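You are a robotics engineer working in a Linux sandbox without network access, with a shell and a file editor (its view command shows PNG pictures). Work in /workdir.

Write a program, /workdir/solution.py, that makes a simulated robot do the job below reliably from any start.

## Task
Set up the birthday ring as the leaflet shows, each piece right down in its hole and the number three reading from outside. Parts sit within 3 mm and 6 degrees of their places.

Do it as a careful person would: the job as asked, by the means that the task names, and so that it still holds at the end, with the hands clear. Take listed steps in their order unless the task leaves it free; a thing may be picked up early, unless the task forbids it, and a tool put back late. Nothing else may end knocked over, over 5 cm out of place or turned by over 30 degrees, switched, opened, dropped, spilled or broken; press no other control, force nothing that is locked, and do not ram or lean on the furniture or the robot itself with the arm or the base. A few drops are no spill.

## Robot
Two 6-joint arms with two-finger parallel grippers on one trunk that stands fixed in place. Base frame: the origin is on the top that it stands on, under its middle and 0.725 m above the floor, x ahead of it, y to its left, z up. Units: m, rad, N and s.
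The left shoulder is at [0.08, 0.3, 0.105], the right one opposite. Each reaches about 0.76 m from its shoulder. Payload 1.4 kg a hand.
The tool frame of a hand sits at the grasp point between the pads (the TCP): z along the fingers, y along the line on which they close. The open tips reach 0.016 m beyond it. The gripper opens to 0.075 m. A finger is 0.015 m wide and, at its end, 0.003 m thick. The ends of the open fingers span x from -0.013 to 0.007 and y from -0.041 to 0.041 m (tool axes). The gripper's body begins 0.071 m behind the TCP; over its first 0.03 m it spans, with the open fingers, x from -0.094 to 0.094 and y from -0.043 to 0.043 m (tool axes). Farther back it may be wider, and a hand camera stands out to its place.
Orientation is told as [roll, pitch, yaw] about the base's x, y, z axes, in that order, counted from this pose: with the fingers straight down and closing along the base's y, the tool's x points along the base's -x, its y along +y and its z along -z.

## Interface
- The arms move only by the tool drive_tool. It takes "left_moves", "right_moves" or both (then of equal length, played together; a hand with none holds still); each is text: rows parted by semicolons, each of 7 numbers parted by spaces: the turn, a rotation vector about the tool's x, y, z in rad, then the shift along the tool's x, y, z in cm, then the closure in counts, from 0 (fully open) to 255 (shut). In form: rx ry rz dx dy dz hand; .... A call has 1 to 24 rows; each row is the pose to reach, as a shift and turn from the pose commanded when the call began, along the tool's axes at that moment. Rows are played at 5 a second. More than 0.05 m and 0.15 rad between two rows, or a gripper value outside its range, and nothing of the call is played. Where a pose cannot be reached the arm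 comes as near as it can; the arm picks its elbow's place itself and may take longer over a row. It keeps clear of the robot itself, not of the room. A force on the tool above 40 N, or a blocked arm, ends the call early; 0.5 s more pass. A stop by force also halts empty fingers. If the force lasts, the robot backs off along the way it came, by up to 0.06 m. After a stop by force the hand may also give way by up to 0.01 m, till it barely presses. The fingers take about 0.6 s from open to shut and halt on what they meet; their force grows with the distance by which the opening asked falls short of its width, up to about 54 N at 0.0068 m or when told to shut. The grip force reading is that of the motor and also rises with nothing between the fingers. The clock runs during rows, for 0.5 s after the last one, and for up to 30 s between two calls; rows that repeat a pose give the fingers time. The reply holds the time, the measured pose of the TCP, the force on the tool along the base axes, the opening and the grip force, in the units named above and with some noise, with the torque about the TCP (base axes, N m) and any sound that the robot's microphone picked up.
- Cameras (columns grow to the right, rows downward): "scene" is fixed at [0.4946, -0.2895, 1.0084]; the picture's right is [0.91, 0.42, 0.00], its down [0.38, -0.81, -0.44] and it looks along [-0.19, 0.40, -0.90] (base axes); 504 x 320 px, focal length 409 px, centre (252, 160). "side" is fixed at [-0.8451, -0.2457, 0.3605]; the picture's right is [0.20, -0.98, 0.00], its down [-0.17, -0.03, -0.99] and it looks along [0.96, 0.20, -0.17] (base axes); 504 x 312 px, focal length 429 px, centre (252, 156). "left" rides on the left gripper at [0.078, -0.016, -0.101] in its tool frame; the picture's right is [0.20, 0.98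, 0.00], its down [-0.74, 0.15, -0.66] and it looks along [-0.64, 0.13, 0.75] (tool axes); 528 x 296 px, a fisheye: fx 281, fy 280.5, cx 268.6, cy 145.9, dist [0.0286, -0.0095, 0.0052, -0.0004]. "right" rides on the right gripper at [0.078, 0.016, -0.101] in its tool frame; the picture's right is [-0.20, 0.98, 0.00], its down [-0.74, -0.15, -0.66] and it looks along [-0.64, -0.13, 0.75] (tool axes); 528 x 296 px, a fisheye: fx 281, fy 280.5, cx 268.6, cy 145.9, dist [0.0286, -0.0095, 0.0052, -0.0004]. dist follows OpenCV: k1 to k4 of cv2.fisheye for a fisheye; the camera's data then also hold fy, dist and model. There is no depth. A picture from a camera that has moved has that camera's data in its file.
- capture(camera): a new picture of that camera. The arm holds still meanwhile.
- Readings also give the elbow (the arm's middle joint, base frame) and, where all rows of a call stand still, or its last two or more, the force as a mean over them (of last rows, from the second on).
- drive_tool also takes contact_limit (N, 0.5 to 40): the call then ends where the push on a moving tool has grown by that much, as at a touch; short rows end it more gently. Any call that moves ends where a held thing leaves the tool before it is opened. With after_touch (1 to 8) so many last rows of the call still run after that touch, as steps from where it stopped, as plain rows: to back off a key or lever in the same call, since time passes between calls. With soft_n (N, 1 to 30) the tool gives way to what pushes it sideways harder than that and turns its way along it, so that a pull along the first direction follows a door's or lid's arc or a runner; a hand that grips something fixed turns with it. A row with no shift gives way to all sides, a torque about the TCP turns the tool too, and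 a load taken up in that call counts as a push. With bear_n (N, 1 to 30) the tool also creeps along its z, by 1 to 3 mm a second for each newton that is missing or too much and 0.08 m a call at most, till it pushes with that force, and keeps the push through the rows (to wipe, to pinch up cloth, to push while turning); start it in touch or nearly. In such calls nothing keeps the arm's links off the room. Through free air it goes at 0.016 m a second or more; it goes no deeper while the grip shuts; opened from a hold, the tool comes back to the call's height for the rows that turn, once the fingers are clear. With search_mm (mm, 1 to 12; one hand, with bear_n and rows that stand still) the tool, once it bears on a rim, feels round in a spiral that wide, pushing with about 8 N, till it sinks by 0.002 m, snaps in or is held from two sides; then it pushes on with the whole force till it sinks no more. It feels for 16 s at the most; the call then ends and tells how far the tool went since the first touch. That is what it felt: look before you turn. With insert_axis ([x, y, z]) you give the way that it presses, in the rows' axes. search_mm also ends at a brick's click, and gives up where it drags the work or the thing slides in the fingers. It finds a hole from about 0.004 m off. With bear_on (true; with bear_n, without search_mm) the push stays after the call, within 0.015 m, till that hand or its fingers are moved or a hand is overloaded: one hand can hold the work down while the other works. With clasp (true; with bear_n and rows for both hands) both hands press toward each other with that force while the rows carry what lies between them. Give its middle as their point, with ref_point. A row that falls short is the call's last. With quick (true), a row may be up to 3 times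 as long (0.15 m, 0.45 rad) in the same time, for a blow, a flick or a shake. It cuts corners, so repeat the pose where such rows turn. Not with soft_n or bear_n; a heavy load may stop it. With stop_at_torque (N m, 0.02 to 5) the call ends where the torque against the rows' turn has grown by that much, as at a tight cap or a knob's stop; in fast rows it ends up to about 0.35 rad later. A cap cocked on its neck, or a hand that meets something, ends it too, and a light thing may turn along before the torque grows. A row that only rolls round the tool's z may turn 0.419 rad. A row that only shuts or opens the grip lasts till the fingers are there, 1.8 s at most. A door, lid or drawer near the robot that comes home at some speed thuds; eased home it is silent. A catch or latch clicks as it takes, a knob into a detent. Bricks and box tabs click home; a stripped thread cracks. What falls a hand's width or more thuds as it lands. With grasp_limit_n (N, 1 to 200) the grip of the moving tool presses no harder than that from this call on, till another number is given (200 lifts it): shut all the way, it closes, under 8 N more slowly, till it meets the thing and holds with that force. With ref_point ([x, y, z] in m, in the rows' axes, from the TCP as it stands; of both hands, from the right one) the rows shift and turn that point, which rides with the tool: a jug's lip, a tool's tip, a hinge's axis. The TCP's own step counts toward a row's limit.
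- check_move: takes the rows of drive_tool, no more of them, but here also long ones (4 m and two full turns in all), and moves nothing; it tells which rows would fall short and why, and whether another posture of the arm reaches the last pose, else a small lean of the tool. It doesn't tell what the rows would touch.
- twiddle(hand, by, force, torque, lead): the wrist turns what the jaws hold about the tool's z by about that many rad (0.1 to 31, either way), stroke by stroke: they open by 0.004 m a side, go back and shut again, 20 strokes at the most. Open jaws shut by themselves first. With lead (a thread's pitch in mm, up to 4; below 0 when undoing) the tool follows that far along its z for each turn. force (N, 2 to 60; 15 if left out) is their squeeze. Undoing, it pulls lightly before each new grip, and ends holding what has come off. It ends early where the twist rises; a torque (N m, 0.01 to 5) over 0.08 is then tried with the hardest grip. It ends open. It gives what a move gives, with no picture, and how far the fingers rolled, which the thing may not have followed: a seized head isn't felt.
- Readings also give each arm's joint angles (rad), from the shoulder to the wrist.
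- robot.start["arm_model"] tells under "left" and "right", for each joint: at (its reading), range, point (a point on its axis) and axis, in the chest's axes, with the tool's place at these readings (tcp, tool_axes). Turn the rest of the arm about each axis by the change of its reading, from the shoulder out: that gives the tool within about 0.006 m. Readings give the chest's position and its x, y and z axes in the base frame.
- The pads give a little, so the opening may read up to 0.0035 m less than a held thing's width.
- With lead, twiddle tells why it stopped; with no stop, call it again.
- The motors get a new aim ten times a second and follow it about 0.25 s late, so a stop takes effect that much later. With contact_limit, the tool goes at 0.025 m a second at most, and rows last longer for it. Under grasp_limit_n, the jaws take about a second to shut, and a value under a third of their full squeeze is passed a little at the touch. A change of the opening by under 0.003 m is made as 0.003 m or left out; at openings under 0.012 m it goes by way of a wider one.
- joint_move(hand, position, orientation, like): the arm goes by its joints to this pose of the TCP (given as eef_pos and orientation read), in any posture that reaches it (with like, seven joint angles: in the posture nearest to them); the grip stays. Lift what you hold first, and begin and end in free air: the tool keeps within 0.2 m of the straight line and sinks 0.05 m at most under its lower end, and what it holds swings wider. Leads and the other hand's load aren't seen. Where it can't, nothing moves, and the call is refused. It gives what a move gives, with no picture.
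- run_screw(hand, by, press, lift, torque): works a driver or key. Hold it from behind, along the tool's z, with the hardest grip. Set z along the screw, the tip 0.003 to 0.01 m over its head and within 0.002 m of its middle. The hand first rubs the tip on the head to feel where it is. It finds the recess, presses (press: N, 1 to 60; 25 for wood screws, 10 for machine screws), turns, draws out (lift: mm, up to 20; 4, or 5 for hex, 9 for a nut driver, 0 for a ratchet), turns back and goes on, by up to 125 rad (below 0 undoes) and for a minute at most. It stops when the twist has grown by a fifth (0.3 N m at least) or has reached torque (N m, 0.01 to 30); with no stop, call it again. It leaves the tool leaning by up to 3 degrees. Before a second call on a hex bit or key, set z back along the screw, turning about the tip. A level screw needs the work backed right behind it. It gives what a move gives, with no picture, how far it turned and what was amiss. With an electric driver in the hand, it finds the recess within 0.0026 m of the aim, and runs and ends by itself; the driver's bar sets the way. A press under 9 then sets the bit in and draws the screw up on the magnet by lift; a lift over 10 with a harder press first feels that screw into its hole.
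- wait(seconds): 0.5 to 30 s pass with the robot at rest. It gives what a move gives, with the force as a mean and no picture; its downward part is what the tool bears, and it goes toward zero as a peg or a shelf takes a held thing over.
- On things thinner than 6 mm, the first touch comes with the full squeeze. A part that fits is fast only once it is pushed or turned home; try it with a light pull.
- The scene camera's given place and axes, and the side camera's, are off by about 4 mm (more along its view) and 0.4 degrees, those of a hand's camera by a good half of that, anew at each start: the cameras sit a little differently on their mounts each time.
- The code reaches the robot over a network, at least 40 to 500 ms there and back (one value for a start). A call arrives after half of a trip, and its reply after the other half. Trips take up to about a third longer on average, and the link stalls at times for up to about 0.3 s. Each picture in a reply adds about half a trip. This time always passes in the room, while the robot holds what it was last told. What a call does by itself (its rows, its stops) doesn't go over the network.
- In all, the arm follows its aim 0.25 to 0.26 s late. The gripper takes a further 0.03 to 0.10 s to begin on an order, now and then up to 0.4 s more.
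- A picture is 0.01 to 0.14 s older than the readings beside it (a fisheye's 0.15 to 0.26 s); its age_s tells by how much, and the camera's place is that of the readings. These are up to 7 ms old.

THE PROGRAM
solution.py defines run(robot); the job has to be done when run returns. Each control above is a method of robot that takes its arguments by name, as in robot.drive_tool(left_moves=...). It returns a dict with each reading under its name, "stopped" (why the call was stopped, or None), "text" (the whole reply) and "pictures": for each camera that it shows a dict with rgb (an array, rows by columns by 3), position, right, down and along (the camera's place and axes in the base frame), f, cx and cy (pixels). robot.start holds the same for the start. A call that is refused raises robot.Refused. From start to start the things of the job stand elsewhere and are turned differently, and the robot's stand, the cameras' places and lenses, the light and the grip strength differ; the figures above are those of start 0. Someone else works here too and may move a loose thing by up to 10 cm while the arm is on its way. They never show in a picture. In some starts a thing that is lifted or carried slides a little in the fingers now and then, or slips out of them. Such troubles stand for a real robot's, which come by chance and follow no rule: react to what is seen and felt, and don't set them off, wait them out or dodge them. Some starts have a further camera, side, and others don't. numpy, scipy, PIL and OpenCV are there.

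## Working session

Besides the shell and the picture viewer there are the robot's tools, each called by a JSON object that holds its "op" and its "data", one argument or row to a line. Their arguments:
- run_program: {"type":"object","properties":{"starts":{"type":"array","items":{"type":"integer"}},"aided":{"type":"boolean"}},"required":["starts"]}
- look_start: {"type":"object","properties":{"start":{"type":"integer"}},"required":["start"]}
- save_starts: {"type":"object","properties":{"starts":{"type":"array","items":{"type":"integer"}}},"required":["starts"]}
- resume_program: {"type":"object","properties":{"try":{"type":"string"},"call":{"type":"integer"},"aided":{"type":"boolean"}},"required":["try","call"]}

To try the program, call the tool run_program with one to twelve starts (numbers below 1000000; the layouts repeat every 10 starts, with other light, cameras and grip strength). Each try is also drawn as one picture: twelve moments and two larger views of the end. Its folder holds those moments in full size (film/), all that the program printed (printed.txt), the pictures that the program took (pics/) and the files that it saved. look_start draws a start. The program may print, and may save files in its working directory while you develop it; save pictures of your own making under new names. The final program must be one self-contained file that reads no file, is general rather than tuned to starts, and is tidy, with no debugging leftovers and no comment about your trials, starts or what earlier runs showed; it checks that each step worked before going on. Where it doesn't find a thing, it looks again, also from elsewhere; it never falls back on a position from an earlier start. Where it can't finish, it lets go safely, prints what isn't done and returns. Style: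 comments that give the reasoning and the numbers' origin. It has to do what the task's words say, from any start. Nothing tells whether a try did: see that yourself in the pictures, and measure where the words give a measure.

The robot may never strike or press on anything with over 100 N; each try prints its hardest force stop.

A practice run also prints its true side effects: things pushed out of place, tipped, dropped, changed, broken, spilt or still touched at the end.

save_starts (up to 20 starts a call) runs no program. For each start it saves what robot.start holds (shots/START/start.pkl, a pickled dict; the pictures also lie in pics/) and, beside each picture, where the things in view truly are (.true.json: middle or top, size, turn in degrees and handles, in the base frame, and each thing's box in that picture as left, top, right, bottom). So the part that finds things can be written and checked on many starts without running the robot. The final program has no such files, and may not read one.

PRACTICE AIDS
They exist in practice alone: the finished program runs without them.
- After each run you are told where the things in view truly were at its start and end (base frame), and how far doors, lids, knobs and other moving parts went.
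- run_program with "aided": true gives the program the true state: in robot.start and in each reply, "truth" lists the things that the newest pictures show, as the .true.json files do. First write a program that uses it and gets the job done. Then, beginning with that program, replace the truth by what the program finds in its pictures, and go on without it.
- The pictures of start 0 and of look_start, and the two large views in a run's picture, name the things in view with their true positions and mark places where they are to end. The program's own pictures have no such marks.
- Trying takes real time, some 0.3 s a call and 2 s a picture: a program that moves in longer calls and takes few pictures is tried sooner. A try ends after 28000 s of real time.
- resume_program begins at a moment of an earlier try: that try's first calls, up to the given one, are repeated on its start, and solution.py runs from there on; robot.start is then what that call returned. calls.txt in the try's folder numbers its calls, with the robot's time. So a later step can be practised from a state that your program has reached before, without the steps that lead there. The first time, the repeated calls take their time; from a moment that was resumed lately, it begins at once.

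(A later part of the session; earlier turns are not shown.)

```bash
cd /workdir && wc -l src/*.py dev/*.py && cat src/50_job.py
```

```text
   230 src/10_base.py
    60 src/20_ring.py
   102 src/25_shapes.py
    32 src/26_kinds.py
    90 src/27_fit.py
   127 src/28_find.py
    48 src/30_hand.py
   258 src/40_arm.py
    96 src/45_plan.py
   677 src/50_job.py
    19 dev/a1.py
    32 dev/a2.py
    20 dev/a3.py
     9 dev/cam.py
    32 dev/crowd.py
    15 dev/devlog.py
    40 dev/dims.py
    27 dev/e1.py
    26 dev/e2.py
    20 dev/e3.py
    23 dev/e4.py
    39 dev/e5.py
    86 dev/e6.py
    25 dev/e7.py
     6 dev/ed.py
    14 dev/exp.py
    17 dev/f1.py
    27 dev/f2.py
    76 dev/fit.py
    18 dev/fr.py
    24 dev/held.py
    10 dev/hook1.py
    22 dev/hook2.py
    30 dev/ins.py
    69 dev/lib.py
    26 dev/main.py
    17 dev/mont.py
    17 dev/ov.py
    17 dev/scan.py
    44 dev/tools.py
    24 dev/truthcal.py
  2591 total


# ---------------------------------------------------------------- what is where

# How well a piece's pose is known before a fit (m, rad), where it stands loose.
STANDING = spread(0.008, 0.008, 0.004, deg(1.5), deg(1.5), deg(15))
SIGHTED = spread(0.003, 0.003, 0.0015, deg(1.5), deg(1.5), deg(10))


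def seat(kind, hole):
    """Where a piece belongs, in the ring's frame."""
    depth = HOLE_DEPTH + (CUP_DEPTH - HOLDER.height if kind.is_candle else 0)
    return hole_frame(hole) @ upright(-depth * UP, np.pi / 2)


def amiss(off):
    """How much of the 3 mm in height and 6 degrees in turn that the task allows a piece uses up."""
    return np.inf if off is None else max(off[2] / 0.003, abs(off[5]) / deg(6))


def apart(first, second):
    """The level distance between two places."""
    return np.linalg.norm((first - second)[:2])


class Table:
    """What the cameras have shown of the things on the table."""

    def __init__(self, arms):
        self.arms = arms
        self.ring = self.leaflet = None
        self.done = []              # the steps (kind, hole) whose piece is in the ring
        self.loose = []             # (kind, pose) of the other pieces, as a hand camera last saw them

    def mouth(self, kind, hole):
        """The opening that takes a piece: a hole of the ring, or the cup of the holder in it."""
        return self.ring @ hole_frame(hole) @ frame((HOLDER.height - HOLE_DEPTH) * kind.is_candle * UP)

    def seats(self):
        return [(kind, seat(kind, hole)) for kind, hole in self.done]

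    def seated(self):
        return [(kind, self.ring @ pose) for kind, pose in self.seats()]

    def empty_holes(self):
        return sorted(set(range(6)) - {hole for _, hole in self.done})

    def obstacles(self, working, but=None):
        """Everything that a hand has to keep clear of, but for what stands at one place."""
        clouds = [apply(pose, kind.skin) for kind, pose in self.loose + self.seated()
                  if but is None or apart(pose[:3, 3], but) > 0.015]
        clouds += [MAST] + [ARM_FOOT + arm.base for arm in self.arms]
        clouds += [apply(arm.pose(), arm.skin(FULL_OPENING)) for arm in self.arms if arm is not working]
        if self.leaflet is not None:
            clouds.append(apply(self.leaflet, on_leaflet(np.r_[-0.55:0.55:45j], np.r_[0:1:30j])))
        return cKDTree(np.vstack(clouds))

    def in_range(self, place):
        """Could a piece be here? What shows on or behind the leaflet is print."""
        if self.leaflet is not None:
            across, behind, _ = apply(inv(self.leaflet), place)
            if abs(across) < 0.3 + behind and behind > -0.01:
                return False
        return place[0] > -0.1 and any(0.1 < arm.distance(place) < 0.62 for arm in self.arms)

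    def unhidden(self, view, things, place=None):
        """The part of a picture that neither the hand nor these things hide; with a place, only
        those that stand before it count."""
        free, eye = view.free.copy(), view.pose[:3, 3]
        for kind, pose in things:
            if place is None or (apart(pose[:3, 3], eye) < apart(place, eye) and apart(pose[:3, 3], place) > 0.015):
                free &= ~kind.seated.mask(view, inv(view.pose) @ pose, 3)
        return free

    def fit_ring(self, view, guess):
        """The ring's pose in the camera's axes, its information, and the share of the outline in
        view that lies on edges. The pale rims are faint in places, so the figures and holders
        count as part of the ring; the candles don't, for they may lean."""
        prior = pose = inv(view.pose) @ guess
        seated = [(kind, guess @ place) for kind, place in self.seats()]
        free = self.unhidden(view, seated)
        pieces = [(kind, place, self.unhidden(view, seated, apply(guess, place[:3, 3])))
                  for kind, place in self.seats() if not kind.is_candle]
        for reach in (8, 5, 3, 2, 2) if view.fisheye else (3, 2, 2):
            outlines = [ring_edges(view, pose, self.empty_holes(), free, reach)]
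            for kind, place, in_view in pieces:
                points, *rest = shape_edges(view, kind.seated, kind.colour, pose @ place, in_view, reach, spacing=3)
                outlines.append((apply(place, points), *rest))
            points, edges, normals, found = (np.concatenate(part) for part in zip(*outlines))
            if found.sum() < 40:
                return prior, np.zeros((6, 6)), 0.0
            pose, information, miss = fit_to_edges(view, pose, points[found], edges[found], normals[found],
                                                   prior, spread(*[0.02] * 3, *[0.06] * 3), max(0.3, reach / 5))
        return pose, information, np.sum(np.abs(miss) < 0.8) / len(points)

    def find_ring(self, view, around, reach):
        """The fit of the ring in a picture, or None. A true one has over half its outline on
        edges, other round things a third."""
        yaw = 0.0 if self.ring is None else bearing(self.ring[:, 0])
        for centre in ring_centres(view, around, reach):
            # The holes keep their numbers unless the ring has been moved and its pieces say otherwise.
            moved = self.done and apart(centre, self.ring[:3, 3]) > 0.02
            guess, score = ring_turn(view, upright(centre, yaw), np.pi if moved else np.pi / 6,
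                                     self.empty_holes(), self.seats())
            fit = self.fit_ring(view, guess)
            if score > 0.3 and fit[2] > 0.55:
                return fit
        return None

    def candidates(self, view, kind):
        """(match, pose) of what looks like a loose piece of this kind, the best first."""
        def wanted(place):
            return (self.in_range(place) and apart(place, view.pose[:3, 3]) < (0.4 if view.fisheye else np.inf)
                    and all(apart(place, pose[:3, 3]) > 0.025 for other, pose in self.seated()
                            if other.colour == kind.colour))

        rests = [(kind.waiting, upright(TRAY_FLOOR * UP, yaw)) for yaw in ([0] if kind.is_round else deg(np.r_[0:360:20]))]
        return [entry for entry in sightings(view, kind, rests, wanted)[:6] if entry[0] > 0.7 * kind.least_match]

    def take_stock(self, view):
        """Note the loose pieces that a hand's picture shows, and give them."""
        seen, to_camera = [], inv(view.pose)
        for kind in dict(step for step in STEPS if step not in self.done):
            for _, pose in self.candidates(view, kind):
                local, _, share = fit_shape(view, kind.waiting, kind.colour, to_camera @ pose, STANDING, view.free)
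                pose = view.pose @ local
                # True pieces have 0.7 of their outline and more on edges, look-alikes under 0.6.
                if (share > 0.66 and match(view, kind.waiting, kind.colour, local) > kind.least_match
                        and all(apart(pose[:3, 3], place[:3, 3]) > 0.02 for other, place in seen if other is kind)):
                    seen.append((kind, pose))

        def still_there(kind, pose):
            if any(other is kind and apart(pose[:3, 3], place[:3, 3]) < 0.025 for other, place in seen):
                return False
            hidden = view.shows(view.project(apply(pose, kind.waiting.core))).mean() < 0.8
            nearby = to_camera @ grid(pose, span(0.012, 0.004), span(0.012, 0.004))
            return hidden or colour_cover(view, kind.waiting, kind.colour, nearby, view.free).max() > 0.15

        self.loose = seen + [entry for entry in self.loose if still_there(*entry)]
        return seen

    def off_seat(self, view, ring, kind, hole):
        """How a piece lies off its seat (six numbers), or None where the picture doesn't show it.
        The ring's pose is in the camera's axes."""
        right = ring @ seat(kind, hole)
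        free = self.unhidden(view, self.seated(), (view.pose @ right)[:3, 3])
        if view.shows(view.pixel(apply(right, kind.seated.core)), free).mean() < 0.6:
            return None
        # It may stand higher in its hole, and the three may face any way.
        yaws = [0] if kind.is_round else deg(np.r_[-180:180:10])
        guesses = np.array([right @ upright(rise * UP, yaw) for rise in np.r_[0:0.016:0.002] for yaw in yaws])
        guess = guesses[np.argmax(colour_cover(view, kind.seated, kind.colour, guesses, free))]
        stiffness = spread(0.001, 0.001, 0.005, deg(2), deg(2), deg(10))
        fits = [fit_shape(view, kind.seated, kind.colour, start, stiffness, free, slide=4) for start in (right, guess)]
        local, _, share = fits[int(fits[1][2] > fits[0][2] + 0.1)]
        off = gap(right, local)
        off[5] *= not kind.is_round
        note("seat", kind.name, round(share, 2), off[:3] * 1e3, np.degrees(off[3:]))
        # An empty hole puts under 0.3 of the outline on edges, a piece in it over 0.55.
        return off if share > 0.48 else None


# ---------------------------------------------------------------- the job

# A seated candle with its wick is the tallest thing on the table, 0.115 m. The arm sags up to 1 cm.
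CARRY_HEIGHT = 0.135
# Where the foot is aimed, try by try, from the middle of the hole (mm, toward its high side and across).
AIMS = [(0.8, 0), (0.8, 0), (0.8, -1.2), (0.8, 1.2), (2, 0), (-0.4, 0), (2, -1.2), (2, 1.2)]
TWIST = deg(3.5)
WELL_SEATED = 0.62          # share of the tolerances; the rest is for the camera's error
ATTEMPTS = 6


class Job:
    def __init__(self, robot):
        self.robot = robot
        self.arms = [Arm(robot, side) for side in ("left", "right")]
        self.table = Table(self.arms)
        self.arm = None                         # the one that works
        self.checked = []                       # the steps that have been seen to be right
        self.placing = 0                        # counts up whenever the ring has moved
        self.kind = self.hole = None            # the step in hand
        self.held = None                        # its piece's pose in the tool's axes, while gripped
        self.mouth = self.turn = self.spin = None       # where and how it goes in: see plan_place

    # ---- getting about

    def travel(self, goal, opening=None):
        hang = FINGERTIP[2] + (0 if self.held is None else self.kind.tip)
        closure = None if opening is None else closure_for(opening)
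        self.arm.move(*self.arm.route(goal, CARRY_HEIGHT + hang), rest=2, closure=closure)

    def go_look(self, place, **wish):
        """Take the hand's camera to where it sees a place; false if there is no such pose."""
        hand = self.arm.skin(FULL_OPENING)
        if self.held is not None:
            hand = np.vstack([hand, apply(self.held, self.kind.skin)])
        pose = viewpoint(self.arm, hand, place, self.table.obstacles(self.arm), **wish)
        if pose is None:
            return False
        try:
            self.travel(pose, FULL_OPENING if self.held is None else None)
        except OutOfReach:
            return False
        return True

    def park(self, arm):
        """Draw an arm in and swing it to its own side."""
        outward = np.sign(arm.base[1]) * deg(35)
        goal = hand_pose(arm.base + 0.26 * heading(outward) + 0.19 * UP, outward, deg(15))
        arm.move(*arm.route(goal, goal[2, 3]))

    def use_arm(self, *places):
        """Work with the arm that is nearer to these places; keep the same one while it reaches."""
        def stretch(arm):
            return max(arm.distance(place) for place in places)

        if self.arm is None or stretch(self.arm) > 0.57:
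            self.arm = min(self.arms, key=stretch)
        for arm in self.arms:
            if arm is not self.arm and any(apart(arm.pose()[:3, 3], place) < 0.2 for place in places):
                self.park(arm)
        if not self.arm.is_calibrated():
            self.calibrate()

    def calibrate(self):
        """The fingers tell where the camera sits. Four sights of the ring, from postures as unlike
        as may be, tell the joints' errors."""
        for turn, tilt in ((0, 15), (-60, 5), (50, 15), (0, 0)):
            self.view_ring(turn=deg(turn), tilt=deg(tilt))

    # ---- looking

    def look(self):
        view = self.arm.look()
        view.past_fingers = view.free
        if self.held is not None:
            view.free = view.free & ~self.kind.shape.mask(view, inv(self.arm.mount) @ self.held, 3)
        return view

    def scene(self):
        return View(self.robot.capture(camera="scene")["pictures"]["scene"])

    def ring_from_afar(self):
        """Find the ring with the scene camera; if an arm hides it, with the arms out of the way."""
        table = self.table
        for arm in [None] + sorted(self.arms, key=lambda arm: arm is not self.arm):
            if arm:
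                self.park(arm)
            view = self.scene()
            fit = table.find_ring(view, [0.3, 0], 0.6)
            if fit:
                # That camera judges distance poorly; the table's level gives it better.
                middle = view.on_level(view.pixel(apply(fit[0], RING_TOP * UP)), RING_TOP)
                table.ring = upright(middle * [1, 1, 0], bearing((view.pose @ fit[0])[:, 0]))
                if table.leaflet is None:
                    table.leaflet = find_leaflet(view, table.ring)
                self.placing += 1
                return
        raise Trouble("the ring is not to be seen")

    def view_ring(self, turn=0.0, tilt=deg(5)):
        """Look at the whole ring with the working hand, and learn from it. Gives the picture
        and the ring's pose in its camera's axes."""
        table = self.table
        for aside in deg([0, 40, -40]):
            if self.go_look(table.ring[:3, 3], turn=turn + aside, tilt=tilt):
                view = self.look()
                fit = table.find_ring(view, table.ring[:3, 3], 0.13)
                if fit:
                    moved = gap(table.ring, view.pose @ fit[0])
                    note("ring", round(fit[2], 2), moved[:3] * 1e3, np.degrees(moved[3:]))
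                    # A calibrated arm sees it within 4 mm of where it was, any arm within 35.
                    limit = 0.004 if self.arm.is_calibrated() else 0.035
< truncated lines 318-417 >
...speed=0.3)
            if np.linalg.norm(off[:3]) > 0.01:
                arm.follow(shifted(piece @ hand, (height + 0.005) * UP))
                arm.follow(shifted(piece @ hand, height * UP))
            else:
                self.steer(frame(piece[:3, 3], (piece @ hand)[:3, :3]), inv(piece @ hand) @ piece, 0.001)
        held = inv(arm.pose()) @ seen
        arm.grip(0)
        width = arm.opening()
        if abs(width - kind.width) > 0.004:
            arm.grip(kind.opening)
            raise Trouble(f"the grip on the {kind.name} reads {width:.4f} m")
        held[1, 3] -= apply(held, kind.tip * UP)[1]          # the fingers have centred it
        self.table.loose = [entry for entry in self.table.loose if apart(entry[1][:3, 3], piece[:3, 3]) > 0.02]
        self.held = held

    def steer(self, goal, carried, within):
        """Bring a frame that rides with the tool to the goal's origin, within so much along the
        goal's axes. Each move ends some tenths of a millimetre off, by chance, so small steps go
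        on till one ends well."""
        for count in range(16):
            error = -(inv(goal) @ self.arm.pose() @ carried)[:3, 3]
            if np.all(np.abs(error) < np.multiply(within, 1 + count / 16)):
                break
            if np.linalg.norm(error) > 0.012 - 0.0005 * count:
                raise Trouble("something holds the hand back")
            self.arm.play([shifted(self.arm.command, goal[:3, :3] @ (0.6 * error).clip(-0.0008, 0.0008))])
        note("steer", count, -error * 1e3)

    def draw_out(self):
        """Lift straight out of a hole, in steps so that the tool's drift is taken back each time."""
        start = self.arm.pose()
        for height in (0.008, 0.016, 0.035):
            self.arm.follow(shifted(start, height * UP), speed=0.1 if height < 0.02 else 0.2)

    def sight_held(self, view):
        """Measure how the piece lies in the fingers: it may have slid or turned between them."""
        kind, to_camera = self.kind, inv(self.arm.mount)
        if self.arm.opening() < kind.width / 2:
            raise Trouble(f"the {kind.name} has slipped out of the fingers")
        local, share = fit_held(view, kind, to_camera @ self.held, to_camera)
        note("held", round(share, 2), (moved := gap(self.held, self.arm.mount @ local))[:3] * 1e3, np.degrees(moved[3:]), self.arm.opening() * 1e3)
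        if share < 0.5:
            raise Trouble(f"the {kind.name} is not in the fingers as it should be")
        self.held = self.arm.mount @ local
        view.free = view.past_fingers & ~kind.shape.mask(view, local, 3)

    # ---- putting it in

    def over(self, offset, angle=0.0, twist=0.0):
        """The tool's pose with the held piece's foot at this offset from the mouth."""
        return leaning(self.mouth, self.spin + twist, offset, angle) @ inv(self.held)

    def foot(self):
        return (inv(self.mouth) @ self.arm.pose() @ self.held)[:3, 3]

    def aim_at(self, mouth):
        """Choose from which side the hand brings the held piece to a mouth."""
        plan = plan_place(self.arm, self.kind, self.held, mouth, self.table.obstacles(self.arm, but=mouth[:3, 3]))
        if plan is None:
            raise Trouble(f"the place for the {self.kind.name} is out of reach")
        self.turn, self.spin = plan[1]
        self.mouth = mouth @ upright([0, 0, 0], self.turn)
        note("place plan", plan[0], np.degrees([wrap(forward(self.over(UP * 0)) - self.arm.radial(mouth[:3, 3])), wrap(self.spin)]))

    def sight_mouth(self, view):
        """Measure the mouth in a close picture: from the ring, and for a candle from its holder."""
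        guess = inv(view.pose) @ self.table.ring
        local, information, share = self.table.fit_ring(view, self.table.ring)
        known = spread(0.003, 0.003, 0.0015, deg(0.4), deg(0.4), deg(2))
        local = guess @ nudge(np.linalg.solve(information + known, information @ gap(guess, local)))
        mouth, cup_share = local @ hole_frame(self.hole), 1.0
        if self.kind.is_candle:
            stiffness = spread(0.0015, 0.0015, 0.0005, deg(1), deg(1), 0.01)
            holder, _, cup_share = fit_shape(view, HOLDERS.seated, "yellow", mouth @ frame(-HOLE_DEPTH * UP),
                                             stiffness, view.free, slide=6)
            mouth = frame(apply(holder, HOLDER.height * UP), mouth[:3, :3])
        note("mouth", round(share, 2), round(cup_share, 2), gap(self.mouth, view.pose @ mouth)[:3] * 1e3, "foot", self.foot() * 1e3)
        if min(share, cup_share) < 0.45:
            raise Trouble("the hole is not where it was")
        self.mouth = view.pose @ mouth @ upright([0, 0, 0], self.turn)
        self.table.ring = view.pose @ local

    def hover(self, aim):
        """Bring the leaning foot to a millimetre over the mouth. The piece is measured while it is
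        well clear, where the hole's dark edge can't be taken for its own."""
        arm, low = self.arm, self.kind.foot_radius * np.sin(LEAN)
        arm.move(self.over(aim + 0.03 * UP, LEAN), speed=0.5)
        arm.move(self.over(aim + 0.018 * UP, LEAN), speed=0.15, rest=2)
        view = self.look()
        self.sight_held(view)
        self.sight_mouth(view)
        for height in (0.008, 0.003):
            arm.follow(self.over(aim + (low + height) * UP, LEAN), speed=0.08)
        self.sight_mouth(self.look())
        self.steer(self.mouth @ frame(aim + (low + 0.0012) * UP), self.held, [0.0005, 0.0004, 0.0008])

    def twisting(self, start, end, angles=(0, 0), rows=12):
        """Command the foot from one offset to another while the piece twists to and fro about its
        own axis: a sliding contact gives way to a small push where a resting one sticks."""
        shares = np.linspace(0, 1, rows)
        twists = np.r_[np.resize([TWIST, TWIST, -TWIST, -TWIST], rows - 1), 0]
        self.arm.trace([self.over(start + share * (end - start), np.interp(share, [0, 1], angles), twist)
                        for share, twist in zip(shares, twists)])
        note(" twisted", self.foot() * 1e3, self.arm.reading("ft_force"))

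    def work_in(self, aim):
        """Set the foot's low edge in the hole, draw it against the wall there, which centres it,
        and bring the piece upright. The soft arm turns each millimetre beyond a touch into
        about 2 N. True if the foot has gone in."""
        self.arm.take_lead()
        start = self.foot()
        pressed = np.r_[start[:2], -0.003]
        self.arm.trace([self.over(start + share * (pressed - start), LEAN) for share in (0.3, 0.6, 1, 1)])
        note(" pressed", self.foot() * 1e3)
        drawn = pressed + [-0.005, 0, -0.002]
        self.twisting(pressed, drawn, (LEAN, LEAN))
        if self.foot()[2] > -0.003:
            # Friction keeps it on the rim: pull the harder toward the middle the farther off it is.
            further = drawn - (2 * self.foot() * [1, 1, 0] + [0.001, 0, 0]).clip(-0.005, 0.005)
            self.twisting(drawn, further, (LEAN, LEAN))
            drawn = further
        self.twisting(drawn, pressed - aim + [-0.001, 0, -0.006], (LEAN, 0))
        # On the rim the arm's give alone reads up to 4.5 mm deep; in the hole the foot is at 6 and more.
        return self.foot()[2] < -0.0055 and np.linalg.norm(self.foot()[:2]) < 0.006

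    def push_home(self):
        """Push on to 5 mm beyond the floor of the hole. True if the foot has come down on it."""
        self.twisting(self.foot(), -(self.kind.depth + 0.005) * UP, rows=9)
        return self.foot()[2] < 0.002 - self.kind.depth

    def ease(self):
        """Stop pressing."""
        self.arm.play([self.arm.read_pose()] * 2)

    def close_look(self):
        """How the piece in hand, or just let go, lies off its seat; None if it doesn't show there."""
        view = self.look()
        ring = self.table.fit_ring(view, self.table.ring)[0]
        view.free = view.past_fingers
        return self.table.off_seat(view, ring, self.kind, self.hole)

    def insert(self):
        """Carry the held piece to its hole, by way of a new look at the ring, and put it in."""
        self.sight_held(self.view_ring()[0])
        self.aim_at(self.table.mouth(self.kind, self.hole))
        self.travel(self.over(0.035 * UP, LEAN))
        for along, across in AIMS:
            aim = np.array([along, across, 0]) / 1000
            self.hover(aim)
            felt_home = self.work_in(aim) and self.push_home()
            self.ease()
            # A piece that turns or slides in the fingers feels the same as one that sinks.
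            off = self.close_look() if felt_home else None
            if off is not None and off[2] < 0.004:
                return
            self.draw_out()
        raise Trouble(f"the {self.kind.name} does not go into its hole")

    def release(self):
        """Open a centimetre a side and rise till the fingertips are over the piece."""
        arm, kind = self.arm, self.kind
        self.held = None
        arm.grip(kind.width + 0.02)
        start = arm.pose()
        arm.follow(shifted(start, 0.015 * UP))
        arm.follow(arm.within_reach(shifted(start, max(0.04, kind.shape.height - kind.tip + 0.015) * UP)), speed=0.3)

    # ---- checking

    def inspect(self, steps):
        """How the pieces of these steps lie off their seats; None for one that isn't there.
        What one picture doesn't show well is looked at from other sides."""
        found = dict.fromkeys(steps)
        for turn in deg([0, 60, -60]):
            unseen = [step for step in steps if found[step] is None]
            if unseen:
                view, ring = self.view_ring(turn=turn)
                found.update({step: self.table.off_seat(view, ring, *step) for step in unseen})
        return found

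    def mend(self, off):
        """Take hold of a piece that stands too high or faces wrongly, turn it and push it down."""
        kind = self.kind
        piece = self.table.ring @ seat(kind, self.hole) @ nudge(off)
        obstacles = self.table.obstacles(self.arm, but=piece[:3, 3])
        # What the wrist can't turn at one go is left for the next grip.
        for twist, tilt in product(-off[5] * np.array([1, 0.5]), deg([15, 10, 25])):
            plan = plan_pick(self.arm, kind, piece, tilt, obstacles, self.hand_yaws(piece), twist)
            if plan:
                break
        else:
            raise Trouble(f"the {kind.name} can't be reached in its hole")
        self.take_hold(kind.seated, piece, plan[1], tilt)
        self.table.done.remove((kind, self.hole))
        self.mouth, self.spin = self.arm.pose() @ self.held @ frame((kind.depth - off[2]) * UP), 0.0
        self.arm.take_lead()
        foot = self.foot()
        self.arm.trace([self.over(foot, 0, share * twist) for share in np.linspace(0, 1, 3 + int(abs(twist) / deg(4)))])
        self.spin = twist
        self.push_home()
        self.ease()
        self.table.done.append((kind, self.hole))
        self.release()

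    # ---- the steps

    def place(self, kind, hole):
        """Bring about one step, from wherever an earlier attempt has left it."""
        table, step = self.table, (kind, hole)
        self.kind, self.hole = step
        if step not in table.done:
            if self.held is None:
                piece = self.find(kind)
                self.use_arm(piece[:3, 3], table.mouth(*step)[:3, 3])
                self.take_hold(kind.waiting, piece, *self.plan(piece))
                self.draw_out()
            self.insert()
            table.done.append(step)
            self.release()
            if amiss(self.close_look()) < WELL_SEATED:
                return
        for limit in (WELL_SEATED, WELL_SEATED, WELL_SEATED, 1):
            off = self.inspect([step])[step]
            if amiss(off) < limit:
                return
            if off is None:
                table.done.remove(step)
                raise Trouble(f"the {kind.name} is not in its hole")
            self.mend(off)
        raise Trouble(f"the {kind.name} does not sit as it should")

    def recover(self):
        """After trouble: stop pressing and rise, with the piece if it is still in the fingers."""
        if self.arm is None:
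            return
        self.ease()
        if self.held is not None and self.arm.opening() < self.kind.width / 2:
            # It may have stayed in its hole, so it counts as done till a look there says otherwise.
            self.table.done.append((self.kind, self.hole))
            self.held = None
        if self.held is None and self.arm.closure == closure_for(0):
            self.arm.grip(self.kind.width + 0.02)
        if self.arm.pose()[2, 3] < 0.1:
            self.draw_out()

    def attempt(self, task, *arguments):
        """Do a task. After trouble, a refused call or a fit that breaks down, get clear and begin
        it anew from what is then to be seen."""
        for count in range(ATTEMPTS):
            try:
                if count:
                    self.recover()
                return task(*arguments)
            except (Trouble, self.robot.Refused, np.linalg.LinAlgError, cv2.error) as trouble:
                print(f"Trouble: {trouble}")
        raise Trouble(f"{ATTEMPTS} attempts have failed")

    def get_ready(self):
        self.ring_from_afar()
        self.use_arm(self.table.ring[:3, 3])
        self.find_front()

    def work(self):
        self.attempt(self.get_ready)
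        for step in STEPS:
            self.attempt(self.place, *step)
            self.checked.append(step)
        # A later step may have disturbed an earlier one. A holder's seat shows in its candle's.
        found = self.attempt(self.inspect, [step for step in STEPS if step[0] is not HOLDERS])
        note("final", [round(amiss(off), 2) for off in found.values()])
        for step, off in found.items():
            if amiss(off) > WELL_SEATED:
                self.checked.remove(step)
                self.attempt(self.place, *step)
                self.checked.append(step)

    def set_down(self):
        """Stand the held piece on the bare table inside the ring."""
        mouth = shifted(self.table.ring, self.kind.depth * UP)
        self.aim_at(mouth)
        self.travel(self.over(0.015 * UP))
        self.arm.follow(self.over(-(self.kind.depth + 0.001) * UP))
        self.ease()
        self.release()

    def withdraw(self):
        """Leave the hands empty and clear of the work."""
        self.recover()
        if self.held is not None:
            self.set_down()
        if self.arm is not None:
            self.park(self.arm)


def run(robot):
    job = Job(robot)
    for task in (job.work, lambda: job.attempt(job.withdraw)):
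        try:
            task()
        except Trouble as trouble:
            print(f"Giving up: {trouble}")
    undone = [f"{kind.name} in hole {hole}" for kind, hole in STEPS if (kind, hole) not in job.checked]
    print("Not done (hole 0 is the front one): " + ", ".join(undone) if undone else "The birthday ring is set up.")
```

```bash
cd /workdir && cat src/40_arm.py src/45_plan.py
```

```text
# ---------------------------------------------------------------- an arm

JOINTS = [0, 1, 3, 4, 5, 6]          # the third entry of the seven is a dummy
FULL_OPENING = 0.075
ROWS_PER_CALL = 24


def closure_for(opening):
    return int(round(255 * (1 - min(opening, FULL_OPENING) / FULL_OPENING)))


class Chain:
    """Kinematics from robot.start["arm_model"]."""

    def __init__(self, model, chest):
        self.home = np.array(model["at"])[JOINTS]
        self.low, self.high = np.array(model["range"])[JOINTS].T
        self.points = np.array(model["point"])[JOINTS] + chest
        self.axes = unit(np.array(model["axis"])[JOINTS])
        self.tool = frame(np.array(model["tcp"]) + chest,
                          Rotation.from_matrix(np.array(model["tool_axes"]).T).as_matrix())

    def forward(self, angles):
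        """The tool's pose, and a point on each joint with its axis."""
        moved, points, axes = np.eye(4), [], []
        for point, axis, turn in zip(self.points, self.axes, angles - self.home):
            points.append(apply(moved, point))
            axes.append(moved[:3, :3] @ axis)
            turned = rot(axis * turn)
            moved = moved @ frame(point - turned @ point, turned)
        return moved @ self.tool, np.array(points), np.array(axes)

    def solve(self, goal, angles=None, margin=0.0):
        """Joint angles for a tool pose, that far from their limits, or None."""
        if angles is None:
            angles = self.home.copy()
            turn = bearing(goal[:3, 3] - self.points[0]) - bearing(self.points[5] - self.points[0])
            angles[0] += self.axes[0, 2] * wrap(turn)
        for _ in range(30):
            pose, points, axes = self.forward(angles)
            error = np.r_[goal[:3, 3] - pose[:3, 3],
                          0.3 * cv2.Rodrigues(goal[:3, :3] @ pose[:3, :3].T)[0].ravel()]
            if np.linalg.norm(error) < 2e-5:
                return angles
            slope = np.vstack([np.cross(axes, pose[:3, 3] - points).T, 0.3 * axes.T])
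            step = np.linalg.solve(slope.T @ slope + 2e-5 * np.eye(6), slope.T @ error)
            step *= min(1.0, 0.5 / np.abs(step).max())
            angles = np.clip(angles + step, self.low + margin, self.high - margin)
        return None


class Arm:
    """Moves a hand by true poses. The readings are off by the joints' zeros and their sag; these
    are learnt from every sight of the ring, which lies level on the table."""

    # Expected sizes: six joint zeros (rad), sag of shoulder, elbow and wrist (rad per m of
    # overhang), and a shift (m) and turn (rad) of the hand for what these leave over.
    ERROR_SIZES = np.r_[deg([0.5, 1, 1, 2, 2, 2.5]), [0.03] * 3, [0.002] * 3, [deg(0.3)] * 3]

    def __init__(self, robot, side):
        self.robot, self.side = robot, side
        self.reply = robot.start
        self.chain = Chain(robot.start["arm_model"][side], np.array(robot.start["chest position"]))
        self.base = self.chain.points[0] * [1, 1, 0]
        self.command = self.read_pose()
        self.closure, self.lead = 0, None
        self.errors = np.zeros(len(self.ERROR_SIZES))
        self.sights = []
        self.read_mount = self.mount = inv(self.command) @ View(robot.start["pictures"][side]).pose

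    def reading(self, name):
        return np.array(self.reply[f"{self.side}_{name}"])

    def read_pose(self):
        axes = Rotation.from_euler("xyz", self.reading("orientation")).as_matrix() @ FINGERS_DOWN
        return frame(self.reading("eef_pos"), axes)

    def angles(self):
        return self.reading("joint angles")[JOINTS]

    def opening(self):
        return float(self.reading("gripper_width"))

    def correction(self, angles, errors=None):
        """From the tool's pose as read to its true pose, in the tool's axes."""
        errors = self.errors if errors is None else errors
        pose, points, axes = self.chain.forward(angles)
        overhang = np.cross(points[5] - points[1:4], -UP) @ axes[1]
        true_angles = angles + errors[:6] + np.r_[0, errors[6:9] * overhang, 0, 0]
        return inv(pose) @ self.chain.forward(true_angles)[0] @ nudge(errors[9:])

    def find_mount(self, view):
        """The camera's true pose in the tool's axes, from where it sees the fingers."""
        tool, _, share = fit_shape(view, fingers(self.opening()), "dark", inv(self.read_mount),
                                   spread(*[0.002] * 3, *[deg(0.3)] * 3), ~rail_mask(view, self.read_mount))
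        if share > 0.6:
            self.mount = inv(tool)

    def is_calibrated(self):
        return len(self.sights) >= 4

    def pose(self):
        return self.read_pose() @ self.correction(self.angles())

    def as_read(self, pose):
        """What the readings will show when the tool truly has this pose."""
        angles = self.chain.solve(pose, self.angles())
        return pose @ inv(self.correction(self.angles() if angles is None else angles))

    def learn(self, view, ring_in_camera, information, placing):
        """Add a sight of the ring and fit the errors anew. Sights with the same placing number
        saw the ring in the same place. Gives the ring's pose."""
        # Play in the gears, which the motors don't see, is about 0.8 mm and 0.2 degrees.
        noise = np.linalg.inv(information + spread(*[0.1] * 6)) + np.diag(np.r_[[8e-4] * 3, [deg(0.2)] * 3] ** 2)
        weight = np.linalg.cholesky(np.linalg.inv(noise)).T
        self.sights.append((view.read_tool, view.angles, ring_in_camera, weight, placing))
        del self.sights[3:-21]          # the first ones are the most varied; the last ones fit best

        def seen(sight, errors):
            return sight[0] @ self.correction(sight[1], errors) @ self.mount @ sight[2]

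        count = len(self.errors)
        places = {}
        for sight in self.sights:
            ring = seen(sight, self.errors)
            places[sight[4]] = np.r_[ring[:2, 3], bearing(ring[:, 0])]
        order = list(places)

        def misses(values):
            parts = [values[:count] / self.ERROR_SIZES]
            for sight in self.sights:
                x, y, yaw = values[count + 3 * order.index(sight[4]):][:3]
                parts.append(sight[3] @ gap(upright([x, y, 0], yaw), seen(sight, values[:count])))
            return np.concatenate(parts)

        values = np.concatenate([self.errors] + list(places.values()))
        miss = misses(values)
        slope = np.array([misses(values + 1e-5 * e) - miss for e in np.eye(len(values))]).T / 1e-5
        for _ in range(3):
            values = values - np.linalg.lstsq(slope, miss, rcond=None)[0]
            miss = misses(values)
        self.errors = values[:count]
        view.pose = view.read_tool @ self.correction(view.angles) @ self.mount
        x, y, yaw = values[count + 3 * order.index(placing):][:3]
        return upright([x, y, 0], yaw)

    def look(self):
        view = View(self.robot.capture(camera=self.side)["pictures"][self.side])
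        if self.mount is self.read_mount:
            self.find_mount(view)
        view.read_tool, view.angles = view.pose @ inv(self.read_mount), self.angles()
        view.pose = view.read_tool @ self.correction(view.angles) @ self.mount
        view.free = ~hand_mask(view, self.mount, self.opening())
        return view

    def play(self, commands, closure=None, **options):
        """Send poses (as read) to the drive. Raises Trouble if the arm is stopped or can't follow."""
        self.closure = self.closure if closure is None else closure
        shortfalls = 0
        while commands:
            rows = [row for start, end in zip([self.command] + commands, commands) for row in self.line(start, end, 1)]
            part, commands = rows[:ROWS_PER_CALL], rows[ROWS_PER_CALL:]
            steps = [gap(self.command, pose) for pose in part]
            text = "; ".join("%.5f %.5f %.5f %.4f %.4f %.4f %d" % (*s[3:], *100 * s[:3], self.closure) for s in steps)
            self.reply = self.robot.drive_tool(**{self.side + "_moves": text}, **options)
            note("heard", self.reply["text"]) if "ound" in self.reply["text"] or "heard" in self.reply["text"] else None
            read, fell_short = self.read_pose(), "out of reach" in self.reply["text"]
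            # After a stop or a row that falls short, the drive counts on from where the tool is.
            self.command = read if self.reply["stopped"] or fell_short else part[-1]
            shortfalls += fell_short
            if self.reply["stopped"]:
                raise Trouble(f"the arm was stopped: {self.reply['stopped']}")
            if shortfalls > 3:
                raise OutOfReach("the arm can't get there")
            if fell_short:
                note("short", [l for l in self.reply["text"].split("\n") if "reach" in l])
                nearest = np.argmin([np.linalg.norm(gap(read, row) * [1, 1, 1, 0.3, 0.3, 0.3]) for row in part])
                commands = part[nearest + 2:] + commands

    def line(self, start, end, speed):
        """Rows along a straight line, at a share of the greatest speed allowed."""
        step = gap(start, end)
        rows = max(np.linalg.norm(step[:3]) / 0.048, np.linalg.norm(step[3:]) / 0.14) / speed
        rows = max(1, int(np.ceil(rows)))
        return [start @ nudge(step * k / rows) for k in range(1, rows + 1)]

    def move(self, *poses, speed=0.8, rest=1, closure=None, **options):
        commands = [self.command]
        for pose in poses:
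            commands += self.line(commands[-1], self.as_read(pose), speed)
        self.play(commands[1:] + commands[-1:] * rest, closure, **options)

    def take_lead(self):
        """Note how far the command is ahead of the tool, which weight and friction hold back."""
        read = self.read_pose()
        self.lead = self.command[:3, 3] - read[:3, 3], frame([0, 0, 0], read[:3, :3].T @ self.command[:3, :3])

    def trace(self, poses, **options):
        """One row for each true pose, with the lead last noted."""
        self.play([shifted(self.as_read(pose) @ self.lead[1], self.lead[0]) for pose in poses], **options)

    def follow(self, goal, speed=0.1, **options):
        """Go on from where the tool truly is."""
        self.take_lead()
        self.trace(self.line(self.pose(), goal, speed) + [goal], **options)

    def grip(self, opening, **options):
        self.play([self.command] * 3, closure_for(opening), **options)

    def radial(self, position):
        return bearing(position[:3] - self.base)

    def distance(self, position):
        return np.linalg.norm((position[:3] - self.base)[:2])

    def reaches(self, pose):
        """With 1 cm to spare for what the camera will find, and 4 degrees in every joint."""
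        spare = 0.01 * (heading(self.radial(pose[:3, 3])) + UP)
        return all(self.chain.solve(self.as_read(at), margin=deg(4)) is not None for at in (pose, shifted(pose, spare)))

    def within_reach(self, pose):
        """The pose with the fingers swung outward and the hand turned toward its arm's line, as
        little as will do: the first eases the wrist's pitch, the second its roll."""
        radial = self.radial(pose[:3, 3])
        outward, back = np.cross(heading(radial), UP), -np.sign(wrap(forward(pose) - radial)) * UP
        for swing, turn in sorted(product(deg(np.r_[0:61:5]), deg([0, 10, 20])), key=lambda pair: pair[0] + 2 * pair[1]):
            eased = frame(pose[:3, 3], rot(swing * outward) @ rot(turn * back) @ pose[:3, :3])
            if self.reaches(eased):
                return eased
        return pose

    def route(self, goal, height):
        """Poses that lead up, round the arm's foot at this height, and down to the goal."""
        ends = []
        for pose in (self.pose(), goal):
            top = self.within_reach(shifted(pose, max(0.0, height - pose[2, 3]) * UP))
            angle = self.radial(top[:3, 3])
            ends.append((angle, upright(-rot(-angle * UP) @ self.base, -angle) @ top))
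        (first_angle, first), (last_angle, last) = ends
        # The wrist can't roll through the far side, so the hand's own turn goes by way of radial.
        first_yaw, last_yaw = forward(first), forward(last)
        first_axes, last_axes = rot(-first_yaw * UP) @ first[:3, :3], rot(-last_yaw * UP) @ last[:3, :3]
        count = 1 + int(max(abs(last_angle - first_angle), abs(last_yaw - first_yaw)) / deg(12))
        poses = []
        for share in np.linspace(0, 1, count + 1):
            axes = (rot((first_yaw + share * (last_yaw - first_yaw)) * UP) @ first_axes
                    @ rot(share * rotvec(first_axes.T @ last_axes)))
            local = frame(first[:3, 3] + share * (last[:3, 3] - first[:3, 3]), axes)
            poses.append(self.within_reach(upright(self.base, first_angle + share * (last_angle - first_angle)) @ local))
        return poses + [goal]

    def skin(self, opening):
        """Points all over the hand (tool axes): fingers, body and camera."""
        body = box((-94, 40), (-45, 45), (-71, -130))
        camera = apply(self.mount, box((-18, 18), (-18, 18), (-32, 2)))
        return np.vstack([skin(fingers(opening).parts), skin([body, camera], 0.01)])


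# ---------------------------------------------------------------- choosing how to reach

# The robot's mast stands on the base frame's origin; each arm has a foot of its own.
MAST = skin([turned((52, 0), (52, 50), (38, 90)), turned((22, 90), (22, 400))], 0.01)
ARM_FOOT = skin([turned((55, 0), (55, 300))], 0.01)
TURNS = deg(np.r_[-110:111:10])          # of the hand from radial; the wrist rolls 118 degrees each way
LEAN = deg(13)


def grasp(kind, tilt):
    """The tool in the frame of an upright piece, forward along its x. The fingers pinch with
    their last few millimetres; their heels pass the axis by only 1.5 mm, so the camera sees it."""
    hand = hand_pose([0, 0, 0], 0, tilt)
    return shifted(hand, [-0.0015, 0, kind.tip] - apply(hand, HEEL))


def crowding(arm, hand, poses, target, obstacles):
    """A cost that grows as the hand at these poses, or its camera's line of sight to the target,
    comes near other things; zero with 15 mm to spare."""
    points = np.vstack([apply(pose, hand) for pose in poses])
    eyes = np.array([(pose @ arm.mount)[:3, 3] for pose in poses])
    sight = target + np.linspace(0.1, 1, 25)[:, None] * (eyes[0] - target)
    near_hand, near_sight = (min(0.015, obstacles.query(at, distance_upper_bound=0.015)[0].min())
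                             for at in (points, sight))
    # A strongly tilted hand brings its camera, 25 mm in radius, down toward the ring and the trays.
    near_hand = min(near_hand, eyes[:, 2].min() - 0.025 - RING_TOP)
    return ((0.015 - near_hand) / 0.003) ** 3 + ((0.015 - near_sight) / 0.005) ** 2


def best(arm, options):
    """Of (cost, poses, choice), the cheapest that the arm reaches: (cost, choice), or None."""
    for cost, poses, choice in sorted(options, key=lambda option: option[0]):
        if all(arm.reaches(pose) for pose in poses):
            return cost, choice
    return None


def awkward(arm, pose):
    """A mild liking for a hand that points along its arm."""
    return (wrap(forward(pose) - arm.radial(pose[:3, 3])) / deg(50)) ** 2


def viewpoint(arm, hand, place, obstacles, turn=0.0, tilt=deg(15)):
    """A pose, as like the wished one as may be, from which the hand camera sees a place on the
    table clear of the fingers: 27 degrees off the tool's axis, where their tips lie at 34."""
    options = []
    for turned_by, tilted, height in product(TURNS[1::2], deg([0, 5, 15, 25, 35]), (0.15, 0.18)):
        yaw = arm.radial(place) + turned_by
        pose = hand_pose(height * UP, yaw, tilted)
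        eye = (pose @ arm.mount)[:3, 3]
        pose = shifted(pose, (place - eye) * [1, 1, 0] - eye[2] * np.tan(tilted + deg(27)) * heading(yaw))
        cost = ((turned_by - turn) / deg(30)) ** 2 + ((tilted - tilt) / deg(12)) ** 2 + 10 * height
        near = min(0.035, obstacles.query(apply(pose, hand), distance_upper_bound=0.035)[0].min())
        options.append((cost + ((0.035 - near) / 0.006) ** 3, [pose], pose))
    found = best(arm, [option for option in options if option[0] < 40])
    return None if found is None else found[1]


def plan_pick(arm, kind, piece, tilt, obstacles, yaws, twist=0.0):
    """(cost, the hand's yaw) for taking hold of an upright piece, and twisting it if need be."""
    hand, options = arm.skin(kind.opening), []
    place = piece[:3, 3]
    for yaw in yaws:
        poses = [upright(place + rise * UP, yaw + turn) @ grasp(kind, tilt)
                 for rise, turn in ((0, 0), (0.025, 0), (0, twist), (0.035, 0))]
        cost = crowding(arm, hand, poses[:3], place + 0.015 * UP, obstacles)
        options.append((cost + awkward(arm, poses[0]), poses, yaw))
    return best(arm, options)


def leaning(mouth, spin, offset, angle=0.0):
    """A piece's pose with its foot at an offset from a mouth, leaning so that the foot's high
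    side is toward the mouth's x, and spun about its own axis."""
    return mouth @ frame(offset, rot([0, -angle, 0]) @ rot(spin * UP))


def plan_place(arm, kind, held, hole, obstacles):
    """(cost, (the mouth's turn from the hole's frame, the piece's spin)) for a held piece. It leans
    toward the camera or away from it. The three is to face out of the ring; where the wrist can't
    roll so far, it goes in askew and is turned with a new grip."""
    hand, options = arm.skin(kind.width + 0.02), []
    place = hole[:3, 3]
    ahead = forward(inv(held))
    if kind.is_round:
        facings = [(arm.radial(place) + turn - ahead - bearing(hole[:, 0]), 0) for turn in TURNS]
    else:
        facings = [(np.pi / 2 + deg(askew), 2 * abs(askew)) for askew in (0, 25, -25, 45, -45, 65, -65)]
    for (facing, cost), side in product(facings, (0, np.pi)):
        turn, spin = facing + ahead + side, -ahead - side
        poses = [leaning(hole @ upright([0, 0, 0], turn), spin, height * UP, angle) @ inv(held)
                 for height, angle in ((0, LEAN), (-kind.depth, 0), (0.025, LEAN))]
        cost += crowding(arm, hand, poses[:2], place, obstacles) + awkward(arm, poses[1])
        options.append((cost, poses, (turn, spin)))
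    return best(arm, options)
```

```bash
cd /workdir && sed -n 225,335p src/50_job.py
```

```text
    def calibrate(self):
        """The fingers tell where the camera sits. Four sights of the ring, from postures as unlike
        as may be, tell the joints' errors."""
        for turn, tilt in ((0, 15), (-60, 5), (50, 15), (0, 0)):
            self.view_ring(turn=deg(turn), tilt=deg(tilt))

    # ---- looking

    def look(self):
        view = self.arm.look()
        view.past_fingers = view.free
        if self.held is not None:
            view.free = view.free & ~self.kind.shape.mask(view, inv(self.arm.mount) @ self.held, 3)
        return view

    def scene(self):
        return View(self.robot.capture(camera="scene")["pictures"]["scene"])

    def ring_from_afar(self):
        """Find the ring with the scene camera; if an arm hides it, with the arms out of the way."""
        table = self.table
        for arm in [None] + sorted(self.arms, key=lambda arm: arm is not self.arm):
            if arm:
                self.park(arm)
            view = self.scene()
            fit = table.find_ring(view, [0.3, 0], 0.6)
            if fit:
                # That camera judges distance poorly; the table's level gives it better.
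                middle = view.on_level(view.pixel(apply(fit[0], RING_TOP * UP)), RING_TOP)
                table.ring = upright(middle * [1, 1, 0], bearing((view.pose @ fit[0])[:, 0]))
                if table.leaflet is None:
                    table.leaflet = find_leaflet(view, table.ring)
                self.placing += 1
                return
        raise Trouble("the ring is not to be seen")

    def view_ring(self, turn=0.0, tilt=deg(5)):
        """Look at the whole ring with the working hand, and learn from it. Gives the picture
        and the ring's pose in its camera's axes."""
        table = self.table
        for aside in deg([0, 40, -40]):
            if self.go_look(table.ring[:3, 3], turn=turn + aside, tilt=tilt):
                view = self.look()
                fit = table.find_ring(view, table.ring[:3, 3], 0.13)
                if fit:
                    moved = gap(table.ring, view.pose @ fit[0])
                    note("ring", round(fit[2], 2), moved[:3] * 1e3, np.degrees(moved[3:]))
                    # A calibrated arm sees it within 4 mm of where it was, any arm within 35.
                    limit = 0.004 if self.arm.is_calibrated() else 0.035
                    self.placing += np.linalg.norm(moved[:2]) > limit or abs(moved[5]) > limit / RING_OUTER
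                    table.ring = self.arm.learn(view, fit[0], fit[1], self.placing)
                    return view, fit[0]
            self.ring_from_afar()
        raise Trouble("the hand's camera does not find the ring")

    def places_to_search(self, kind):
        """(place, the hand's turn): where the piece was last seen, what looks like it from afar,
        these again from other sides, and then all round the ring."""
        table = self.table
        places = sorted((pose[:3, 3] for other, pose in table.loose if other is kind), key=self.arm.distance)
        yield from product(places, [0.0])
        for hidden in (False, True):
            if hidden:
                self.park(self.arm)
            view = self.scene()
            # The small pieces hardly show from afar, but they share a tray with two bright candles.
            for other in [kind] + [BLUE, RED] * (kind.is_candle or kind is HOLDERS):
                for _, pose in table.candidates(view, other)[:2]:
                    if all(apart(pose[:3, 3], place) > 0.04 for place in places):
                        places.append(pose[:3, 3])
                        yield pose[:3, 3], 0.0
        yield from product(places, deg([50, -50]))
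        for distance, turn in product((0.42, 0.27), deg([0, 30, -30, 60, -60])):
            place = self.arm.base + distance * heading(self.arm.radial(table.ring[:3, 3]) + turn)
            if table.in_range(place):
                yield place, 0.0

    def find(self, kind):
        """Look with a hand's camera till it shows a piece of this kind; gives the nearest one."""
        for place, turn in self.places_to_search(kind):
            self.use_arm(place, self.table.ring[:3, 3])
            if self.go_look(place, turn=turn):
                found = [pose for other, pose in self.table.take_stock(self.look()) if other is kind]
                if found:
                    return min(found, key=lambda pose: self.arm.distance(pose[:3, 3]))
        raise Trouble(f"no {kind.name} is to be seen")

    def find_front(self):
        """Number the holes from the front: that is the side from which the three reads in its rack."""
        table = self.table
        three = self.find(NUMBER)
        # Seen edge on, it could be taken for its mirror image: look at its face or its back.
        turn = wrap(bearing(three[:, 1]) - self.arm.radial(three[:3, 3]), np.pi)
        if abs(turn) > deg(50) and self.go_look(three[:3, 3], turn=turn):
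            three = next((pose for kind, pose in table.take_stock(self.look()) if kind is NUMBER), three)
        holes = np.round(wrap(bearing(-three[:, 1]) - bearing(table.ring[:, 0])) / (np.pi / 3))
        table.ring = table.ring @ upright([0, 0, 0], holes * np.pi / 3)
        self.placing += 1

    # ---- taking a piece

    def hand_yaws(self, piece):
        """A round piece can be taken from any side; the three by its faces."""
        if self.kind.is_round:
            return self.arm.radial(piece[:3, 3]) + TURNS
        return bearing(piece[:, 0]) + np.array([0, np.pi])

    def plan(self, piece):
        """The hand's yaw and tilt for taking a piece, such that it can also be put in its hole."""
        kind, mouth = self.kind, self.table.mouth(self.kind, self.hole)
```

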